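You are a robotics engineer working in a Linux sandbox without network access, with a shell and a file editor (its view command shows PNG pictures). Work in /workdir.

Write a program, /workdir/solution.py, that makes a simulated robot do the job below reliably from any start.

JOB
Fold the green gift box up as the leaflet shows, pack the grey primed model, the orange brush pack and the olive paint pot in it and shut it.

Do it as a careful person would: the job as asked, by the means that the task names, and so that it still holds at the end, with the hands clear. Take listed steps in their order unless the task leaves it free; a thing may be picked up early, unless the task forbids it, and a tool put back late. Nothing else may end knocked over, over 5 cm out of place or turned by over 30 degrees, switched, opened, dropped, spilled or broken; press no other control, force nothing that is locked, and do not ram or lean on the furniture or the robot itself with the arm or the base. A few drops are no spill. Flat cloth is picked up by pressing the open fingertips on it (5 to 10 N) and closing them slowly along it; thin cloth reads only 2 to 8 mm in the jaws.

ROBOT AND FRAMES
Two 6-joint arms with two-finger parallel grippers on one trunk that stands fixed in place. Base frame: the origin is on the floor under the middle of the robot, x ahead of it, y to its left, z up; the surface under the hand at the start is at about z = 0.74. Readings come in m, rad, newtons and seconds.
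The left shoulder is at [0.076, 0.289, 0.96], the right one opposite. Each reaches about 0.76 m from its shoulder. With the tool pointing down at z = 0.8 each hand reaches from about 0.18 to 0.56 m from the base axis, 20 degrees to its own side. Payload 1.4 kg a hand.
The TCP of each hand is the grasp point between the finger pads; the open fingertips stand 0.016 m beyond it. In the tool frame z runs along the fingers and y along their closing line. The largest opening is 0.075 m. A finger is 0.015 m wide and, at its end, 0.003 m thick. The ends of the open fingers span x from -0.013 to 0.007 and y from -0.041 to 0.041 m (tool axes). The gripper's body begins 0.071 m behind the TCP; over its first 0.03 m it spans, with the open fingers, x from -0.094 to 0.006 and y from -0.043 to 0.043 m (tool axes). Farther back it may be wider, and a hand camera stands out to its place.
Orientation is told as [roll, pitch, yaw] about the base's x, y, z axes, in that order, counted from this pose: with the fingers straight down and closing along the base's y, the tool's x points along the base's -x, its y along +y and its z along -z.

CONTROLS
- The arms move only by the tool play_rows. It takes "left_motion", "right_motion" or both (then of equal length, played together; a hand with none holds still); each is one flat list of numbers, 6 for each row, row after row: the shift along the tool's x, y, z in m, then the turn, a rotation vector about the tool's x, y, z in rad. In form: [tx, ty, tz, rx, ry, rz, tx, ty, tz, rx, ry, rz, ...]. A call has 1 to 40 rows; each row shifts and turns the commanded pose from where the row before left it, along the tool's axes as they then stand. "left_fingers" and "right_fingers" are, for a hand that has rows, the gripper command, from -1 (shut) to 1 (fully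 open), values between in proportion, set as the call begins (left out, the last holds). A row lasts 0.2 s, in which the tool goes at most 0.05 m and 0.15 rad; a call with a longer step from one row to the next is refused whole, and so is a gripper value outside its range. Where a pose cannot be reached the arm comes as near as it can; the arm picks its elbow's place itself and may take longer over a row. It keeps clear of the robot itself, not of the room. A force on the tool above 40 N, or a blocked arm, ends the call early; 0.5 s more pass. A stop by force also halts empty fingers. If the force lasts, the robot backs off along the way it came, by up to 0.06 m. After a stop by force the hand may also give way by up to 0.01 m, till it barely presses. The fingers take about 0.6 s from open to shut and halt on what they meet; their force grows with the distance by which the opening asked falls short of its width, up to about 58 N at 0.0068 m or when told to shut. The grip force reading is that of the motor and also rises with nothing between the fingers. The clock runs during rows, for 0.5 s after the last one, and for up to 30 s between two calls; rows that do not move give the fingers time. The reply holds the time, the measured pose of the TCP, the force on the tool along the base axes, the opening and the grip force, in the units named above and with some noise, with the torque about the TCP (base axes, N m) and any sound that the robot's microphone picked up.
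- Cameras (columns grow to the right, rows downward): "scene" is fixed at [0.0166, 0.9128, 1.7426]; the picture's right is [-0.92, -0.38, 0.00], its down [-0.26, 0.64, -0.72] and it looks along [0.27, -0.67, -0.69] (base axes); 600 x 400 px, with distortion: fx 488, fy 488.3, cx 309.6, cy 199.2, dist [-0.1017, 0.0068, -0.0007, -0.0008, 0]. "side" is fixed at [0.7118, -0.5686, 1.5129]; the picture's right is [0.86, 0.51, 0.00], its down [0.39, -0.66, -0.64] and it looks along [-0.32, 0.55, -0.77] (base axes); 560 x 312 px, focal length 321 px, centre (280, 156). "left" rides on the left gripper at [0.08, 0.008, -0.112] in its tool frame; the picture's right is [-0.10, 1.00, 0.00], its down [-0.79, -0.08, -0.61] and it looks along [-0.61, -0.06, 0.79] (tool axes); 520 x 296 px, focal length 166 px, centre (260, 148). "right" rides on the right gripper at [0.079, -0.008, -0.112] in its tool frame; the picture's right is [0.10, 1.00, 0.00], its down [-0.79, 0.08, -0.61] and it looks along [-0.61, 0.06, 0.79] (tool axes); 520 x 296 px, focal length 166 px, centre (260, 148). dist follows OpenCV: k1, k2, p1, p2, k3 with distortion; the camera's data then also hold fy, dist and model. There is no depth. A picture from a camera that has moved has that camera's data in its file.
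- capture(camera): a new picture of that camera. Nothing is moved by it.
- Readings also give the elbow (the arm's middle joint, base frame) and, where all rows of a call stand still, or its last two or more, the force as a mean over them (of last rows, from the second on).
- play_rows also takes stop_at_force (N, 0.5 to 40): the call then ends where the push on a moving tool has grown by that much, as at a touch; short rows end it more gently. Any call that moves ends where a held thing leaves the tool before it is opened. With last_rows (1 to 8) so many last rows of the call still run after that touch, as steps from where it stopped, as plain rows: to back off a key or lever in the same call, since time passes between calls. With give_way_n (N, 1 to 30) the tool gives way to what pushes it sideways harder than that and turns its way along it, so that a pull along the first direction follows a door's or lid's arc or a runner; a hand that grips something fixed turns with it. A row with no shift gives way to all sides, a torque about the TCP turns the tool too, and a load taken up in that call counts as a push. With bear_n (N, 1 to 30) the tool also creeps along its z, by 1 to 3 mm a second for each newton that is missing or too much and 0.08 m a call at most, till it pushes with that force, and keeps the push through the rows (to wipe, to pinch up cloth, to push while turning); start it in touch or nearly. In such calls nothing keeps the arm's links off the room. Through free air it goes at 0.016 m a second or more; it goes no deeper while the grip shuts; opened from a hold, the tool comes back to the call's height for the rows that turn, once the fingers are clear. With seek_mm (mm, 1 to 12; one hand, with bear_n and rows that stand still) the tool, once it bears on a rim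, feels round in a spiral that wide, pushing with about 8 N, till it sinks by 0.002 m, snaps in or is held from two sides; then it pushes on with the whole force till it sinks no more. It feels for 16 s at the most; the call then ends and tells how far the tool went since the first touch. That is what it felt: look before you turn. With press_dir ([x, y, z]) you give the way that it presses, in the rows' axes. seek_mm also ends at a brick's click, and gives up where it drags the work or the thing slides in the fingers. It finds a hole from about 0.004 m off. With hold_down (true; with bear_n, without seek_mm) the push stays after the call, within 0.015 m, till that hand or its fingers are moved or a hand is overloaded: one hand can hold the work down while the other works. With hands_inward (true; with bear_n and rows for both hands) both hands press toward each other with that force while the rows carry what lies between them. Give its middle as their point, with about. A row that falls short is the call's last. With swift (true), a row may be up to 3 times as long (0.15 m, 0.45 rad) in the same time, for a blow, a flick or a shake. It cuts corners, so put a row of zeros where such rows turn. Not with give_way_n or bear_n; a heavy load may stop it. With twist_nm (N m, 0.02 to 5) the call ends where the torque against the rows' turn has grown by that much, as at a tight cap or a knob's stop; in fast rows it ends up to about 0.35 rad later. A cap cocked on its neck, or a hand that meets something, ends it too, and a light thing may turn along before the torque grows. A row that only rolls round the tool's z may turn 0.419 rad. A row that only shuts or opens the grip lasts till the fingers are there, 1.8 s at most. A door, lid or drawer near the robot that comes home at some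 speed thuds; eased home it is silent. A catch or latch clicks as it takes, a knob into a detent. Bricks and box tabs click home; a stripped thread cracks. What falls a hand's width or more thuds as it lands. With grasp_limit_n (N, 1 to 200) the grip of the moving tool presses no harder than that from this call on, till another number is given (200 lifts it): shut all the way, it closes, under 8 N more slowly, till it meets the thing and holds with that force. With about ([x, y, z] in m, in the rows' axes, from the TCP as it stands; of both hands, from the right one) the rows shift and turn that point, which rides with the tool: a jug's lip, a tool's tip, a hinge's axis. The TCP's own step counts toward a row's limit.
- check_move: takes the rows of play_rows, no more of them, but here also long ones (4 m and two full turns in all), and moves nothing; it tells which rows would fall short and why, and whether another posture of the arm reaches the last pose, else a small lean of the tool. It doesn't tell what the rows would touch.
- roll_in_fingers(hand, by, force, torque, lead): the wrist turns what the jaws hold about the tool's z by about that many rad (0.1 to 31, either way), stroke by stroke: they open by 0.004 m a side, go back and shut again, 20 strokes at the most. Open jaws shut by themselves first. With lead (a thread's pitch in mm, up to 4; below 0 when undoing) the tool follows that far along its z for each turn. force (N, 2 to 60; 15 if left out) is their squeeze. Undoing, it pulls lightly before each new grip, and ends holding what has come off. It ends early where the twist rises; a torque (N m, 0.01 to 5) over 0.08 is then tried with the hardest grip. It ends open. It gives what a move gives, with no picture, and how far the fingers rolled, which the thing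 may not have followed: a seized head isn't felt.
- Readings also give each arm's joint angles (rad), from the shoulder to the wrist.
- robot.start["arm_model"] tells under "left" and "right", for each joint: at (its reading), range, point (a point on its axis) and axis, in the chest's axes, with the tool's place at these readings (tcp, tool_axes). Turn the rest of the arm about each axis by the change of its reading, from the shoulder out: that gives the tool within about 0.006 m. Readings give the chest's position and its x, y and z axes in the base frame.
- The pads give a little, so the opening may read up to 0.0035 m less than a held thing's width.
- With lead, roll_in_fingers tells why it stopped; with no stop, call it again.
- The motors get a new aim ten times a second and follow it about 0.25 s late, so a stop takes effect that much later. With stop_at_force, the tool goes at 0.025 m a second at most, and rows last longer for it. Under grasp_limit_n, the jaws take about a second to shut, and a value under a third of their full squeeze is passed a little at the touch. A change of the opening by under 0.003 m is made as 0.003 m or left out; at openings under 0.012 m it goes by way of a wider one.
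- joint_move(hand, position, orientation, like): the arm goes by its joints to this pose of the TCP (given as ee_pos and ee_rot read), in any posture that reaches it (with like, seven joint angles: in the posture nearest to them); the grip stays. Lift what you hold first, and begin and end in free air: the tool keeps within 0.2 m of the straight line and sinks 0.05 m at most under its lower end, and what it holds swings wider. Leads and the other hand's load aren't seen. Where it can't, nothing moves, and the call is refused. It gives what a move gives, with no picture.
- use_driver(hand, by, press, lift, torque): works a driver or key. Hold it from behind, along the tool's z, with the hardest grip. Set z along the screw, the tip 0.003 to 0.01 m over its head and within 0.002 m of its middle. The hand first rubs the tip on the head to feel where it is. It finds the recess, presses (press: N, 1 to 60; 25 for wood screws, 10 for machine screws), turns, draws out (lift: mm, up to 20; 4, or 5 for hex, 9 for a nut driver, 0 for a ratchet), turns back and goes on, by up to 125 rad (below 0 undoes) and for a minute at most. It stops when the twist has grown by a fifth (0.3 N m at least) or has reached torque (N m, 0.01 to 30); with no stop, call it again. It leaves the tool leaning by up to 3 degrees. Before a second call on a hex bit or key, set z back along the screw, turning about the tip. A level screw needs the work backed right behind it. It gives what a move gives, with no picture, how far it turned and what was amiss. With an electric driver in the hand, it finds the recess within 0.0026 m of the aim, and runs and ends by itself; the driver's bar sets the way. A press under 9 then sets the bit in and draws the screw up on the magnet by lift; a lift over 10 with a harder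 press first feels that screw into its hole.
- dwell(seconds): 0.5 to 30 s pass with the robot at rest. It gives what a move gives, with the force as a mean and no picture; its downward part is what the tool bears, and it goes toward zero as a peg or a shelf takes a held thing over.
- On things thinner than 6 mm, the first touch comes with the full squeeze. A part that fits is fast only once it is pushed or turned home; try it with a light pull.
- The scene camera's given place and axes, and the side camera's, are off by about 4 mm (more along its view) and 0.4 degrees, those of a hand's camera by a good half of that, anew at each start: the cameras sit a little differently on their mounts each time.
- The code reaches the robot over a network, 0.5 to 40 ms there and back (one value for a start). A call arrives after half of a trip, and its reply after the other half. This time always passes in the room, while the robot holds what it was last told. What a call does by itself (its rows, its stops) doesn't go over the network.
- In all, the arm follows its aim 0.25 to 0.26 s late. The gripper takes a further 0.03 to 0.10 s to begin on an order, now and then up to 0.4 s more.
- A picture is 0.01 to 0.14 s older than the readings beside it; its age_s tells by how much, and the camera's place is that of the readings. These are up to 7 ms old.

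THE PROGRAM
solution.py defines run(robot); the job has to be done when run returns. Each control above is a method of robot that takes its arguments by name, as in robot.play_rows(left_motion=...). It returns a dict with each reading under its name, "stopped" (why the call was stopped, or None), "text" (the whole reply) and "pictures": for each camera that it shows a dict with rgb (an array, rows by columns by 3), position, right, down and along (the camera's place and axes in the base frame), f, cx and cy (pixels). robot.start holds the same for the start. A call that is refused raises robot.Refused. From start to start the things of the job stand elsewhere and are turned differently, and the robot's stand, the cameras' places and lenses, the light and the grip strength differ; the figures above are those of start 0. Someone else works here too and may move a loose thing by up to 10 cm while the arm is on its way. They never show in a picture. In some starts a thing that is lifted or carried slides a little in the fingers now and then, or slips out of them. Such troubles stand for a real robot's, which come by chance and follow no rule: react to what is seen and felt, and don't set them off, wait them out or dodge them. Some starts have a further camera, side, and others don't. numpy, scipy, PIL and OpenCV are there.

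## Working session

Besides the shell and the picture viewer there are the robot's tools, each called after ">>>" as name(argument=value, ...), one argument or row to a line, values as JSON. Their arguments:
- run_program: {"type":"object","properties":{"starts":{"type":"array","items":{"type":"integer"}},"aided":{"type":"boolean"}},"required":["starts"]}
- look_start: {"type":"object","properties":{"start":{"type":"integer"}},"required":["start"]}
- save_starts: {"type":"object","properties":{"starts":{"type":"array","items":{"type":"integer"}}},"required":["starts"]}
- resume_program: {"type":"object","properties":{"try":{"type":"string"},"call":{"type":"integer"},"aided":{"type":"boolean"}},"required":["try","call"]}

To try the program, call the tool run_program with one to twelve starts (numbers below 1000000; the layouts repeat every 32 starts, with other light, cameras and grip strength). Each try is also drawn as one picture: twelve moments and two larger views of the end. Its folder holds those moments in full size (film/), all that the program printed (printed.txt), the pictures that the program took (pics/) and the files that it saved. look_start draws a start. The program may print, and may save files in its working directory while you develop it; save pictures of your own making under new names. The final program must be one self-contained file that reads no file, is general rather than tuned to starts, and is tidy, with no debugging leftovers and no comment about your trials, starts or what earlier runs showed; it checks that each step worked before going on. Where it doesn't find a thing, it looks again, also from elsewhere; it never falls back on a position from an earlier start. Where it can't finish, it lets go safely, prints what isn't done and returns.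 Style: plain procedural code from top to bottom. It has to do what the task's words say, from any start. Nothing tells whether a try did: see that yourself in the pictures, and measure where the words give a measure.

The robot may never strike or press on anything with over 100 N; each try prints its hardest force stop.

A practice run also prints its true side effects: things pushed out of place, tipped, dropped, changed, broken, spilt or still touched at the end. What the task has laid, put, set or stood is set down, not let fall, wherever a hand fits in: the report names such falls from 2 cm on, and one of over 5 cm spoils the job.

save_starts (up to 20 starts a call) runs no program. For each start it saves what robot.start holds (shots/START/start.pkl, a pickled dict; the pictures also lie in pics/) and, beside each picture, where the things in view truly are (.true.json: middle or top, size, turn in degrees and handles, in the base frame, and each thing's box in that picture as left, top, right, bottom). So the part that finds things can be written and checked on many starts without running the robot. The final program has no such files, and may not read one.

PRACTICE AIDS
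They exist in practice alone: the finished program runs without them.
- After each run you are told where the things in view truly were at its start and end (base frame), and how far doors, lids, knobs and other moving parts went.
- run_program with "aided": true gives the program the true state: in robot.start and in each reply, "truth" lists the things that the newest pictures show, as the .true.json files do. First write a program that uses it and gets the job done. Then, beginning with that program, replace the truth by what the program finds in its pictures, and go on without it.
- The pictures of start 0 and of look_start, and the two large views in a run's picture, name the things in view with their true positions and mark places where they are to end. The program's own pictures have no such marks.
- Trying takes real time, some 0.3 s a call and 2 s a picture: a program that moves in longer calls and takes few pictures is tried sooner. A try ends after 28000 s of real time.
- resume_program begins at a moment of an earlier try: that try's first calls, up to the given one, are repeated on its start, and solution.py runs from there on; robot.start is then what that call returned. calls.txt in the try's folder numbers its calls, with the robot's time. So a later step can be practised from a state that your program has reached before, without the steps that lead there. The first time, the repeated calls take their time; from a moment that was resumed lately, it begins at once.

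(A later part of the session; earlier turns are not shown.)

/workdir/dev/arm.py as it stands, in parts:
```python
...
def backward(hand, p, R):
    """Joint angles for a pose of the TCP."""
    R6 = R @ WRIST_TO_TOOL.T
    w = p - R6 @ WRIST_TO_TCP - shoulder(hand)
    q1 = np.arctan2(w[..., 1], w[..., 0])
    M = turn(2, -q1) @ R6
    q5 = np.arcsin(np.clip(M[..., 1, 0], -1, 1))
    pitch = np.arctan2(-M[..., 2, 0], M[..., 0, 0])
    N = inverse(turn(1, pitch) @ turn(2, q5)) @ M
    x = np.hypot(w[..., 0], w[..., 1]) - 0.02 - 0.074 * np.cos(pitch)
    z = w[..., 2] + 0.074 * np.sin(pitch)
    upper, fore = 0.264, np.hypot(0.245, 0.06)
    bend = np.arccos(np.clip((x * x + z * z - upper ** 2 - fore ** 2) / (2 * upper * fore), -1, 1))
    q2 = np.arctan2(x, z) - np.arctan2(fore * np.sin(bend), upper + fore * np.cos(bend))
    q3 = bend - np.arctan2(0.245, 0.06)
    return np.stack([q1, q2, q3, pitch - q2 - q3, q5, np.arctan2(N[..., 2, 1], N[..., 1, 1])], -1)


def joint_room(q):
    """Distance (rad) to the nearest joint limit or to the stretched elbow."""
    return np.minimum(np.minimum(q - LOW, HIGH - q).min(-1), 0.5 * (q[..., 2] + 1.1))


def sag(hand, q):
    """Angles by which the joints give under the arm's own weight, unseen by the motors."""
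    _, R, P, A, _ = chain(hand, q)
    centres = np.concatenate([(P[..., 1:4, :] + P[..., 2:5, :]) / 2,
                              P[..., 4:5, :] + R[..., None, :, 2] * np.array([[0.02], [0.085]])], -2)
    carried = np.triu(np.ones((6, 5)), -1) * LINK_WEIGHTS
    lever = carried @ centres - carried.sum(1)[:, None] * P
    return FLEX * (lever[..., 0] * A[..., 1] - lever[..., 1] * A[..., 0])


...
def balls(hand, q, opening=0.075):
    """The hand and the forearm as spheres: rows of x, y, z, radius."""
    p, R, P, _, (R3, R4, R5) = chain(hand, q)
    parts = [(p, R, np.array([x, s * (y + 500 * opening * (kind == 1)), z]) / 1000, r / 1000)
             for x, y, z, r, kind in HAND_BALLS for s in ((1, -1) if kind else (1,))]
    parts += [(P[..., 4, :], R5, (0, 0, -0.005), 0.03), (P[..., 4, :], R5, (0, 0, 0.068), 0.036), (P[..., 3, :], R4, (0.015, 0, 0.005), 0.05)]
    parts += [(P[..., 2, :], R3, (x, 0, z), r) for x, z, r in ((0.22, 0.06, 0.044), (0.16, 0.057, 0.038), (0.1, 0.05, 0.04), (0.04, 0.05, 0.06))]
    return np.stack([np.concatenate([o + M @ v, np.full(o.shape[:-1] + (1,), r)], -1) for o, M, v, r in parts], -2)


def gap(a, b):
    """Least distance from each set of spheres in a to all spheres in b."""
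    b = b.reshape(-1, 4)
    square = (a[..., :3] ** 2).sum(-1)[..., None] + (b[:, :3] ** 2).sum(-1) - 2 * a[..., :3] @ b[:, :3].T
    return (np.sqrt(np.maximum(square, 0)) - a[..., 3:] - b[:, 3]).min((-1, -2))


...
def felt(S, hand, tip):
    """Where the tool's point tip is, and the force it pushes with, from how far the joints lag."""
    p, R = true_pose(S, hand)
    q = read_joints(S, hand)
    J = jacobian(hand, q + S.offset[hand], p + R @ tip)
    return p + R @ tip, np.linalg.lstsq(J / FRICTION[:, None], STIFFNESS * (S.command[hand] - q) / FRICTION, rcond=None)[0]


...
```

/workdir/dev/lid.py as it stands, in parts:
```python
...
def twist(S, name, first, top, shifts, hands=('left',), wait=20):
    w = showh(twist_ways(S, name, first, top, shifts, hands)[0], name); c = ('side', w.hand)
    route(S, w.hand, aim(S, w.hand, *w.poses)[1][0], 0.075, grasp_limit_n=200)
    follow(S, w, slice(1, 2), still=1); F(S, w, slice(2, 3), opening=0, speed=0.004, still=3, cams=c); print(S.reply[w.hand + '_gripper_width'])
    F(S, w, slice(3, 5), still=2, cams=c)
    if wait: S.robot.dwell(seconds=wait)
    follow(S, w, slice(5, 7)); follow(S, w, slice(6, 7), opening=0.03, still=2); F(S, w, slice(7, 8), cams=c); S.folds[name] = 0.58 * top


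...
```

View /workdir/tmp/a.png

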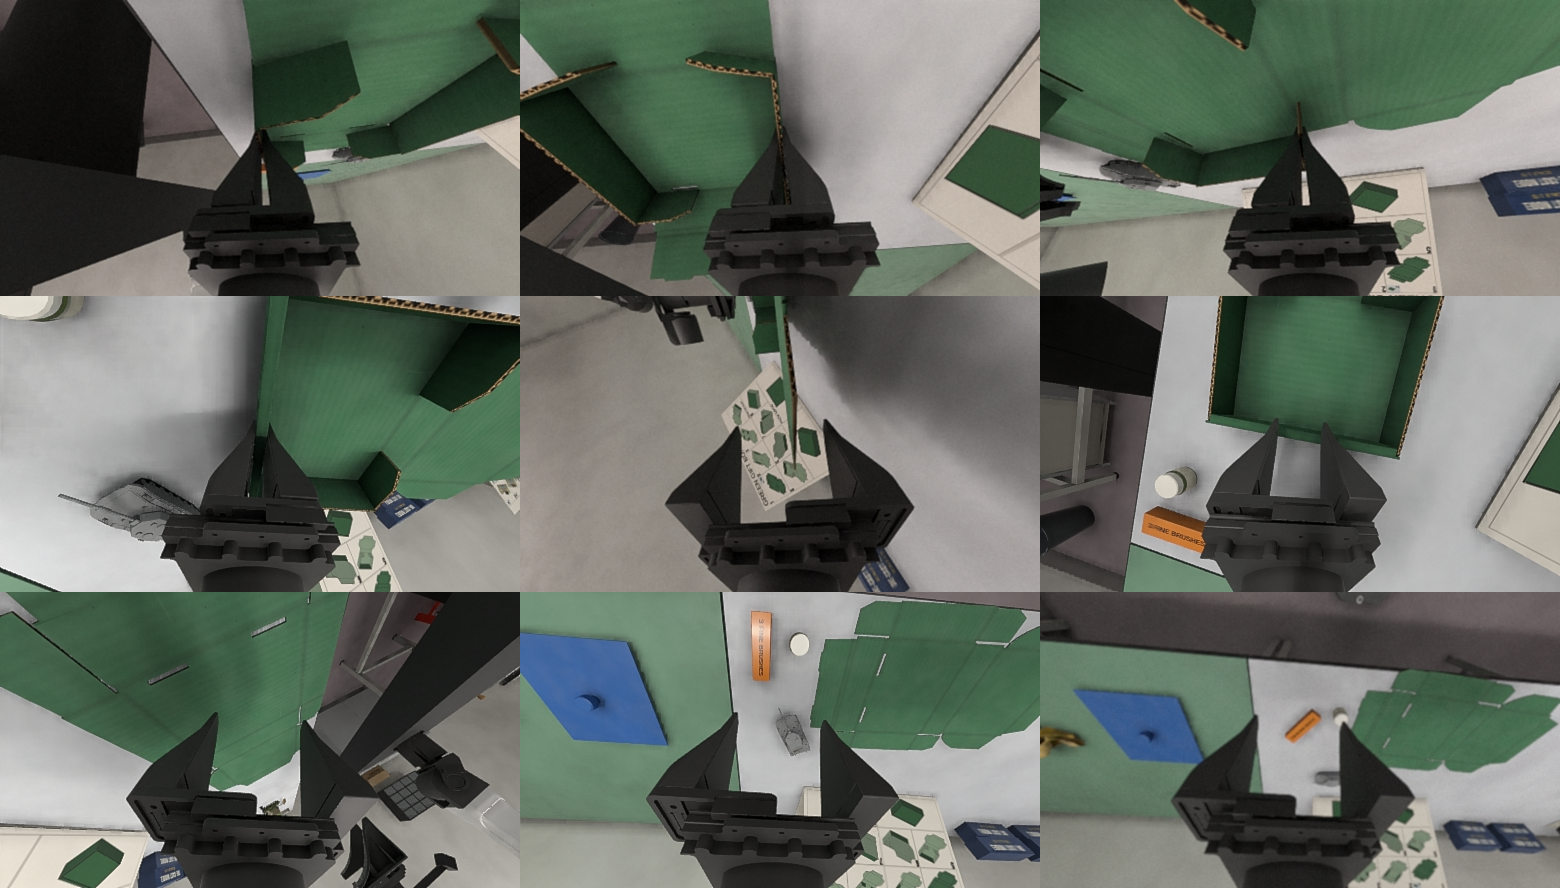

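```bash
mkdir -p /workdir/src; cd /workdir/src
cat > a_arm.py <<'E'
"""Folds the green gift box as its leaflet shows, packs the model, the brush pack and the paint pot, and shuts it."""
from types import SimpleNamespace

import cv2
import numpy as np
from scipy import ndimage
from scipy.optimize import least_squares
from scipy.spatial.transform import Rotation

TABLE = 0.74
UP = np.array([0.0, 0.0, 1.0])
DOWNWARD = np.diag([-1.0, 1, -1])
SIDE = {'left': 1.0, 'right': -1.0}
OTHER = {'left': 'right', 'right': 'left'}


class Miss(Exception):
    """An attempt went wrong; the step may be tried again."""


class GiveUp(Exception):
    """The job cannot be finished."""


# ---------------------------------------------------------------- geometry

def turn(axis, angle):
    angle = np.asarray(angle, float)
    M = np.zeros(angle.shape + (3, 3))
    i, j = (axis + 1) % 3, (axis + 2) % 3
    M[..., axis, axis] = 1
    M[..., i, i] = M[..., j, j] = np.cos(angle)
    M[..., j, i] = np.sin(angle)
    M[..., i, j] = -np.sin(angle)
    return M


def apply(M, v):
    return (M @ np.asarray(v, float)[..., None])[..., 0]


def inverse(M):
    return np.swapaxes(M, -1, -2)


def length(v):
    return np.linalg.norm(v, axis=-1)


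def wrap(angle):
    return (angle + np.pi) % (2 * np.pi) - np.pi


def cos(degrees):
    return np.cos(np.radians(degrees))


def sin(degrees):
    return np.sin(np.radians(degrees))


def grid(*lists):
    return [g.ravel() for g in np.meshgrid(*lists, indexing='ij')]


def lying(pose):
    """The axes and the origin of something that lies on the table at (x, y, yaw)."""
    pose = np.asarray(pose, float)
    return turn(2, pose[..., 2]), pose * [1, 1, 0] + TABLE * UP


def carried(points, pose):
    M, origin = lying(pose)
    return np.asarray(points) @ inverse(M) + origin[..., None, :]


def spheres(points, radius):
    return np.c_[points, np.full(len(points), radius)]


def gap(a, b):
    """Least distance from each set of spheres in a to all spheres in b."""
    a, b = np.float32(a), np.float32(b).reshape(-1, 4)
    square = (a[..., :3] ** 2).sum(-1)[..., None] + (b[:, :3] ** 2).sum(-1) - 2 * a[..., :3] @ b[:, :3].T
    return ((np.sqrt(np.maximum(square, 0)) - b[:, 3]).min(-1, initial=1) - a[..., 3]).min(-1)


# ---------------------------------------------------------------- the arms

LOW = np.array([-2.5, -1.536, -1.536, -1.536, -1.536, -2.059])
HIGH = np.array([2.5, 2.059, 1.483, 1.536, 1.536, 2.059])
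STIFFNESS = np.array([80.0, 80, 80, 10, 10, 10])
FRICTION = np.array([0.6, 0.8, 0.8, 0.08, 0.08, 0.08])
FLEX = np.array([0, 0.0008, 0.0012, 0.010, 0.008, 0])
LINK_WEIGHTS = np.array([1.47, 0.98, 0.47, 0.4, 0.5]) * 9.81
WRIST_TO_TCP = np.array([0.1663, 0, -0.044])
WRIST_TO_TOOL = np.array([[0, 0, 1.0], [0, 1, 0], [-1, 0, 0]])
TIP = np.array([-0.0015, 0, 0.016])
# Spheres in the tool frame (mm): x, y, z, radius, and 0 for one sphere, 1 for one on each jaw, 2 for a fixed pair.
HAND_BALLS = np.array([(2, 0, 12, 8, 1), (4, 6, -14, 9, 1), (6, 20, -58, 9, 1), (-35, 12, -25, 12, 1), (-78, 22, -56, 11, 1),
                       (-19, 40, -88, 10, 2), (-80, 31, -85, 14, 2), (-44, 0, -115, 28, 0), (-43, 0, -156, 33, 0),
                       (8, 0, -133, 10, 0), (42, 0, -124, 10, 0), (90, 0, -123, 15, 0)])
FINGER_BALLS, ARM_BALLS = 8, 7


def shoulder(hand):
    return np.array([0.06, 0.3 * SIDE[hand], 0.96])


def chain(hand, q):
    """TCP position and axes, and each joint's place and axis, for any array of joint angles."""
    R1 = turn(2, q[..., 0])
    R2 = R1 @ turn(1, q[..., 1])
    R3 = R2 @ turn(1, q[..., 2])
    R4 = R3 @ turn(1, q[..., 3])
    R5 = R4 @ turn(2, q[..., 4])
    R6 = R5 @ turn(0, q[..., 5])
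    p2 = shoulder(hand) + R1 @ [0.02, 0, 0]
    p3 = p2 + R2 @ [0, 0, 0.264]
    p4 = p3 + R3 @ [0.245, 0, 0.06]
    p5 = p4 + R4 @ [0.074, 0, 0]
    places = np.stack([shoulder(hand) + 0 * p2, p2, p3, p4, p5, p5], -2)
    axes = np.stack([R1[..., 2], R1[..., 1], R1[..., 1], R1[..., 1], R4[..., 2], R6[..., 0]], -2)
    return p5 + R6 @ WRIST_TO_TCP, R6 @ WRIST_TO_TOOL, places, axes, (R3, R4, R5)


def forward(hand, q):
    return chain(hand, q)[:2]


def backward(hand, p, R):
    """Joint angles for a pose of the TCP."""
    R6 = R @ WRIST_TO_TOOL.T
    w = p - R6 @ WRIST_TO_TCP - shoulder(hand)
    q1 = np.arctan2(w[..., 1], w[..., 0])
    M = turn(2, -q1) @ R6
    q5 = np.arcsin(np.clip(M[..., 1, 0], -1, 1))
    pitch = np.arctan2(-M[..., 2, 0], M[..., 0, 0])
    N = inverse(turn(1, pitch) @ turn(2, q5)) @ M
    x = np.hypot(w[..., 0], w[..., 1]) - 0.02 - 0.074 * np.cos(pitch)
    z = w[..., 2] + 0.074 * np.sin(pitch)
    upper, fore = 0.264, np.hypot(0.245, 0.06)
    bend = np.arccos(np.clip((x * x + z * z - upper ** 2 - fore ** 2) / (2 * upper * fore), -1, 1))
    q2 = np.arctan2(x, z) - np.arctan2(fore * np.sin(bend), upper + fore * np.cos(bend))
    q3 = bend - np.arctan2(0.245, 0.06)
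    return np.stack([q1, q2, q3, pitch - q2 - q3, q5, np.arctan2(N[..., 2, 1], N[..., 1, 1])], -1)


def joint_room(q):
    """Distance (rad) to the nearest joint limit or to the stretched elbow."""
    return np.minimum(np.minimum(q - LOW, HIGH - q).min(-1), 0.5 * (q[..., 2] + 1.1))


def sag(R, places, axes):
    """Angles by which the joints give under the arm's own weight, unseen by the motors."""
    centres = np.concatenate([(places[..., 1:4, :] + places[..., 2:5, :]) / 2,
                              places[..., 4:5, :] + R[..., None, :, 2] * np.array([[0.02], [0.085]])], -2)
    borne = np.triu(np.ones((6, 5)), -1) * LINK_WEIGHTS
    lever = borne @ centres - borne.sum(1)[:, None] * places
    return FLEX * (lever[..., 0] * axes[..., 1] - lever[..., 1] * axes[..., 0])


def aim(S, hand, point, R, tip, force):
    """Joint readings that put the tool's point tip at point, and the command that makes it push with force there."""
    q = backward(hand, point - apply(R, tip), R)
    _, R, places, axes, _ = chain(hand, q)
    torque = apply(np.cross(axes, point[..., None, :] - places), force)
    rest = q - S.offset[hand] - sag(R, places, axes) + FLEX * torque
    return rest, rest + torque / STIFFNESS


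def read_pose(S, hand):
    roll, pitch, yaw = S.reply[hand + '_ee_rot']
    return np.array(S.reply[hand + '_ee_pos']), turn(2, yaw) @ turn(1, pitch) @ turn(0, roll) @ DOWNWARD


def read_joints(S, hand):
    return backward(hand, *read_pose(S, hand))


def bent_joints(S, hand):
    """The joint readings with what weight and load add to them, but without the joints' own offsets."""
    q = read_joints(S, hand)
    return q + sag(*chain(hand, q)[1:4]) - FLEX * STIFFNESS * (S.command[hand] - q)


def felt(S, hand, tip=TIP):
    """Where the tool's point tip is, and the force it pushes with, from how far the joints lag."""
    p, R, places, axes, _ = chain(hand, bent_joints(S, hand) + S.offset[hand])
    levers = np.cross(axes, p + R @ tip - places) / FRICTION[:, None]
    return p + R @ tip, np.linalg.lstsq(levers, STIFFNESS * (S.command[hand] - read_joints(S, hand)) / FRICTION, rcond=None)[0]


def width(S, hand):
    return S.reply[hand + '_gripper_width']


def balls(hand, q, opening):
    """The hand and the forearm as spheres: rows of x, y, z, radius."""
    p, R, P, _, (R3, R4, R5) = chain(hand, q)
    groups = [(p, R, [(x, s * (y + 500 * opening * (kind == 1)), z, r) for x, y, z, r, kind in HAND_BALLS for s in (1, -1)[:1 + (kind > 0)]]),
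              (P[..., 4, :], R5, [(0, 0, -5, 30), (0, 0, 68, 36)]), (P[..., 3, :], R4, [(15, 0, 5, 50)]),
              (P[..., 2, :], R3, [(220, 0, 60, 44), (160, 0, 57, 38), (100, 0, 50, 40), (40, 0, 50, 60)])]
    centres = np.concatenate([origin[..., None, :] + np.array(rows)[:, :3] / 1000 @ inverse(M) for origin, M, rows in groups], -2)
    radii = np.array([row[3] / 1000 for _, _, rows in groups for row in rows])
    return np.concatenate([centres, np.broadcast_to(radii[:, None], centres.shape[:-1] + (1,))], -1)


def plate_gap(points):
    """Distance to the plate that carries the two shoulders."""
    d = np.maximum([-0.3, -0.433, 0.797] - points, points - [0.163, 0.433, 0.87])
    return length(np.maximum(d, 0)) + np.minimum(d.max(-1), 0)


def body_gap(hand, a):
    return np.minimum((plate_gap(a[..., :3]) - a[..., 3]).min(-1), gap(a[..., :-3, :], [0.07, 0.3 * SIDE[hand], 0.93, 0.07]))


def finger_gap(q, opening):
    """How far points, given in the tool frame, are outside the fingers."""
    x, y, z = q[..., 0], np.abs(q[..., 1]) - opening / 2, q[..., 2]
    return np.max([z - 0.016, x + 0.07 * z - 0.0071, (z - x - 0.025) / 1.414, (y + 0.36 * z - 0.0088) / 1.063, -y - (opening == 0), -z - 0.071], 0)


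def palm_gap(q):
    """How far points, given in the tool frame, are outside the gripper's body and its camera."""
    body = (np.abs(q - np.float32([-0.044, 0, -0.086])) - np.float32([0.05, 0.043, 0.015])).max(-1)
    return np.min([body] + [length(q - np.float32([x, y, z]) / 1000) - r / 1000 for x, y, z, r, kind in HAND_BALLS if not kind], 0)


E
cat > b_card.py <<'E'
# ---------------------------------------------------------------- the card

CARD = 0.0028
# Half of the blank (mm): each panel's parent, a point of its crease with the way outward (degrees), and its outline.
HALF_PANELS = {
    'floor': (None, (0, 0, 0), [(0, -76.6), (91.4, -76.6), (91.4, 76.6), (0, 76.6)]),
    'side': ('floor', (91.4, 0, 0), [(91.4, -74), (139.5, -74), (139.5, 74), (91.4, 74)]),
    'front ear': ('side', (116, -73.2, -90), [(94, -73.2), (94, -132), (127, -132), (138, -112), (138, -73.2)]),
    'back ear': ('side', (116, 73.2, 90), [(138, 73.2), (138, 111), (127, 131), (94, 131), (94, 73.2)]),
    'front wall': ('floor', (0, -76.6, -90), [(0, -125.7), (91, -125.7), (91, -76.6), (0, -76.6)]),
    'wall top': ('front wall', (0, -125.7, -90), [(0, -132.4), (88, -132.4), (88, -125.7), (0, -125.7)]),
    'inner wall': ('wall top', (0, -132.4, -90),
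                   [(0, -178), (33, -178), (34, -181), (66, -181), (67, -178), (85, -178), (88, -132.4), (0, -132.4)]),
    'back wall': ('floor', (0, 76.6, 90), [(0, 76.6), (90, 76.6), (90, 125.6), (0, 125.6)]),
    'lid': ('back wall', (0, 125.6, 90), [(0, 125.6), (87, 125.6), (87, 268.4), (0, 268.4)]),
    'wing': ('lid', (87, 212, 0), [(87, 133), (97, 137), (108, 148), (118, 163), (126, 177), (126, 247), (87, 261)]),
    'flap': ('lid', (0, 268.4, 90), [(0, 268.4), (82, 268.4), (70, 309), (0, 309)])}


def inside(outline, points):
    """How far each point lies inside an outline (m)."""
    return np.array([cv2.pointPolygonTest(np.float32(outline[:, :2] * 1000), (x * 1000, y * 1000), True) for x, y, *_ in points]) / 1000


def face_points(outline, spacing):
    x, y = grid(*[np.linspace(a, b, int((b - a) / spacing) + 2) for a, b in zip(outline.min(0)[:2], outline.max(0)[:2])])
    points = np.c_[x, y, 0 * x]
    return points[inside(outline, points) > -0.001]


def make_panels():
    """The blank's panels; 'near' and 'far' are as the robot sees them when the lid lies to its left."""
    panels = {}
    for name, (parent, (x, y, outward), half) in HALF_PANELS.items():
        half = np.array(half) / 1000
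        for sign, prefix in ((1, 'far '), (-1, 'near ')) if half[0, 0] else ((1, ''),):
            outline = (half * [sign, 1])[::sign] if prefix else np.r_[half[1:-1], half[-2:0:-1] * [-1, 1]]
            outline = np.c_[outline, np.zeros(len(outline))]
            panels[prefix + name] = SimpleNamespace(
                parent=prefix + parent if parent == 'side' else parent, crease=np.array([sign * x, y, 0]) / 1000,
                axes=turn(2, np.radians(outward + 180 * (sign < 0 and outward == 0))), outline=outline,
                fine=face_points(outline, 0.007), coarse=face_points(outline, 0.018))
    return panels


PANELS = make_panels()
HINGES = list(PANELS)[1:]


def frames(box, folds):
    """For each panel, the turn and the shift that carry its points from the flat blank to the room.

    Besides the creases' angles, folds may hold 'pitch' and 'roll', by which the floor is tipped up on its front or a side crease."""
    M, origin = lying(box)
    pitch, roll = folds.get('pitch', 0), folds.get('roll', 0)
    tipped, foot = turn(0, np.radians(pitch)) @ turn(1, -np.radians(roll)), np.array([-0.0914 * np.sign(roll), -0.078, 0])
    placed = {'floor': (M @ tipped, origin + CARD / 2 * UP + M @ (foot - tipped @ foot))}
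    for name in HINGES:
        panel = PANELS[name]
        R, t = placed[panel.parent]
        fold = panel.axes @ turn(1, -np.radians(folds[name])) @ panel.axes.T
        placed[name] = R @ fold, t + R @ (panel.crease - fold @ panel.crease)
    return placed


def card_points(box, folds, kind='coarse', without=()):
    return np.concatenate([getattr(PANELS[name], kind) @ R.T + t for name, (R, t) in frames(box, folds).items() if name not in without])


def standing(points):
    return points[points[:, 2] > TABLE + 0.012]


def crease_frame(box, folds, name, own=False):
    """A point of a panel's crease and the axes (out, along, up) there, on the panel's parent or on the panel itself."""
    panel = PANELS[name]
    M, t = frames(box, folds)[name if own else panel.parent]
    return M @ panel.crease + t, M @ panel.axes


E
cat > d_plan.py <<'E'
# ---------------------------------------------------------------- planning

GOOD = 0.8
LEANS = range(-36, 37, 12)


def step(out, up, tilt=0, push=(0, 0), finger=0, back=0, along=0, folds=None):
    """A pose of the hand in axes (out, along, up), with its jaws across the line 'along'.

    out, up: the working point (mm); tilt: of the fingers toward out (degrees); push: out and up (N), and along;
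    finger: the working point's place between the fingertips (mm outward); back: a retreat along the fingers (mm);
    folds: the creases that differ from the present ones at this step."""
    return SimpleNamespace(point=np.array([out, 0, up]) / 1000, tilt=tilt, push=np.array([push[0], along, push[1]], float),
                           finger=finger / 1000, back=back / 1000, folds=folds or {})


def polar(angle, radius, tilt=None, **more):
    """A step on a panel that stands at this angle to its parent, by default with the fingers in the panel's plane."""
    return step(radius * cos(angle), radius * sin(angle), angle - 90 if tilt is None else tilt, **more)


def make_ways(S, hands, places, steps, flip, lean, cost, opening, tilt=0.0, low_corner=False):
    """One way through the steps for each flip of the camera's side and lean about the jaws' line.

    places has an origin and axes for each step. With low_corner, the working point is the fingertip's lowest corner."""
    points, turns, tips, forces = [], [], [], []
    corner = np.clip(np.sin(lean) * flip / 0.1, -1, 1) * 0.0075 * low_corner
    for (origin, axes), s in zip(places, steps):
        turns.append(axes @ turn(1, -np.radians(s.tilt + tilt)) @ turn(0, lean) @ turn(2, -flip * np.pi / 2) @ DOWNWARD)
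        points.append(origin + apply(axes, s.point) - s.back * turns[-1][..., 2])
        tips.append(TIP + np.c_[-corner, flip * s.finger, 0 * corner])
        forces.append(apply(axes, s.push) + 0 * points[-1])
    states = [{**S.folds, **s.folds} for s in steps]
    return SimpleNamespace(hands=hands, box=S.box, poses=[np.stack(a, 1) for a in (points, turns, tips, forces)], opening=opening,
                           cost=cost + 0 * lean, room=np.ones(len(lean)), states=states,
                           card=np.concatenate([card_points(S.box, folds, 'outline') for folds in states]))


def keep_off_card(S, ways, part, touched=(), opening=0.0, margin=0.0005, states=None):
    """Marks down the ways in which, at these steps, the fingers meet a panel other than the touched ones or the palm meets any."""
    for k in part:
        point, R, tip = [a[:, k] for a in ways.poses[:3]]
        tcp, R = np.float32(point - apply(R, tip)), np.float32(R)
        for folds in states or [ways.states[k]]:
            fine, coarse = card_points(S.box, folds, 'fine', touched), standing(card_points(S.box, folds))
            fine = np.float32(standing(fine[gap(spheres(fine, 0)[:, None], spheres(np.unique(point.round(2), axis=0), 0)) < 0.1]))
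            fingers = finger_gap((fine - tcp[:, None]) @ R, opening).min(-1, initial=1)
            palm = palm_gap((np.float32(coarse) - tcp[:, None]) @ R).min(-1, initial=1)
            ways.room = np.minimum(ways.room, (np.minimum(fingers, palm - 0.004) - margin) / 0.003)
    return ways


def crease_ways(S, name, steps, shifts=(0,), leans=LEANS, opening=0.04, hands=SIDE, own=False, flips=(1, -1), best_lean=0):
    """Ways through steps at a panel's crease, shifted along it (mm); the first shift and best_lean are preferred."""
    shift, flip, lean = grid(np.array(shifts) / 1000, flips, np.radians(leans))
    places = [crease_frame(S.box, {**S.folds, **s.folds}, name, own) for s in steps]
    places = [(origin + shift[:, None] * axes[:, 1], axes) for origin, axes in places]
    cost = 0.4 * np.abs(np.abs(lean) - np.radians(best_lean)) + 2 * np.abs(shift - shift[0])
    return make_ways(S, hands, places, steps, flip, lean, cost, opening, low_corner=PANELS[name].parent == 'floor' and not own)


def hold_ways(S, spots, push, lines=(0, 45, 90, 135), states=None, hands=SIDE, leans=(0, -18, 18, -36, 36)):
    """Ways to pin the card to the table with shut fingers at one of the spots (mm), pushing as given in the box's axes."""
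    k, line, flip, lean = grid(np.arange(len(spots)), np.radians(lines), (1, -1), np.radians(leans))
    place = carried(np.c_[spots, np.zeros(len(spots))] / 1000, S.box)[k], turn(2, S.box[2] + line)
    steps = [step(0, 60), step(0, 11), step(0, 3, push=(0, -4)), step(0, 3)]
    ways = make_ways(S, hands, [place] * 4, steps, flip, lean, 0.3 * np.abs(lean), 0.0, low_corner=True)
    ways.poses[3][:, 3] = turn(2, S.box[2]) @ push
    ways.spot = np.array(spots)[k]
    return keep_off_card(S, keep_off_card(S, ways, [0], margin=0.002), [3], margin=0.004, states=states)


def moved(poses, old, new):
    """Poses that ride along as the box goes from old to new; new may have one pose for each step."""
    (A, a), (B, b) = lying(old), lying(new)
    M = B @ A.T
    return [apply(M, poses[0] - a) + b, M @ poses[1], poses[2], apply(M, poses[3])]


def rate(S, hand, poses, opening, room=1.0, things=None):
    """How well the arm can do each row of poses: GOOD is with ease, below 0 is not at all. Also gives the joint angles."""
    points, R, tips, forces = poses
    score = np.minimum(room, joint_room(backward(hand, points - apply(R, tips), R)).min(-1) / 0.15 + 0.5)
    backing = np.where((forces[..., 2] < -2.5) & (points[..., 2] < TABLE + 0.07), points[..., 0] - S.edge, 1).min(-1)
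    score = np.minimum(np.minimum(score, backing / 0.025), GOOD)
    joints = np.zeros((len(score), 2) + points.shape[1:-1] + (6,))
    k = np.flatnonzero(score > 0)
    joints[k] = np.stack(aim(S, hand, *[a[k] for a in poses]), 1)
    lag = length(np.diff(forward(hand, joints[k])[0], axis=1)).max((1, 2), initial=0)
    score[k] = np.min([score[k], joint_room(joints[k]).min((1, 2), initial=1) / 0.15, (0.108 - lag) / 0.02], 0)
    k = np.flatnonzero(score > 0)
    both = balls(hand, joints[k], opening)
    bulk = both[:, 0, :, FINGER_BALLS:]
    over = (bulk[..., 2] - bulk[..., 3]).min((1, 2), initial=1) - TABLE
    clear = gap(both[:, 0], S.walls if things is None else np.r_[S.walls, things]).min(1, initial=1)
    score[k] = np.min([score[k], (body_gap(hand, both).min((1, 2), initial=1) - 0.005) / 0.02, (over - 0.012) / 0.015, clear / 0.01], 0)
    return score, joints


def options(S, ways, box, things=None):
    """The ways that a hand can do with the box at this pose, the best first."""
    poses, found = moved(ways.poses, ways.box, box), []
    for hand in ways.hands:
        score, joints = rate(S, hand, poses, ways.opening, ways.room, things)
        found += [SimpleNamespace(hand=hand, index=k, box=box, poses=[a[k] for a in poses], opening=ways.opening, joints=joints[k],
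                                  score=score[k], merit=score[k] - 0.5 * ways.cost[k], states=ways.states) for k in np.flatnonzero(score > 0)]
    return sorted(found, key=lambda way: -way.merit)


def card_room(S, points, box):
    """How well points of the card, given as it stands now, keep off the robot and the furniture with the box at this pose."""
    points = moved([points, np.eye(3), None, UP], S.box, box)[0]
    middle = moved([card_points(S.box, S.folds).mean(0), np.eye(3), None, UP], S.box, box)[0]
    return min((plate_gap(points).min() - 0.004) / 0.015, gap(spheres(points, 0), S.walls) / 0.012, (min(middle[0], box[0]) - S.edge - 0.035) / 0.03)


def choose(S, job, box, things=None):
    """The score and the best way, or pair of ways for the two hands, for a job with the box at this pose.

    A job has a list of alternatives 'work'; it may have 'help' for the other hand, and 'meet', the pairs of steps
    at which the two hands must keep apart."""
    limit = card_room(S, job.work[0].card, box)
    workers = sorted([way for ways in job.work for way in options(S, ways, box, things)], key=lambda way: -way.merit) if limit > 0 else []
    if not workers or job.help is None:
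        return (min(limit, workers[0].score), workers[:1]) if workers else (-1, [])
    helpers, best, top = options(S, job.help, box, things), (-1, []), -1
    shapes = balls_of(helpers, job.meet[1])
    for way in workers[:40]:
        near = [k for k, h in enumerate(helpers) if h.hand != way.hand and job.suits(way, h)
                and min(way.merit - h.score, -way.score + way.merit) + h.merit + min(way.score, h.score) * 0 + max(0, 0) > -9][:150]
        near = [k for k in near if min(way.score, helpers[k].score) + way.merit - way.score + helpers[k].merit - helpers[k].score > top]
        if near:
            room = (gap(shapes[near], balls_of([way], job.meet[0])) - job.apart) / 0.02
            for k, space in zip(near, room):
                score = min(way.score, helpers[k].score, space)
                merit = score + way.merit - way.score + helpers[k].merit - helpers[k].score
                if merit > top:
                    top, best = merit, (min(score, limit), [way, helpers[k]])
    return best


E
```

```text
(no output)
```

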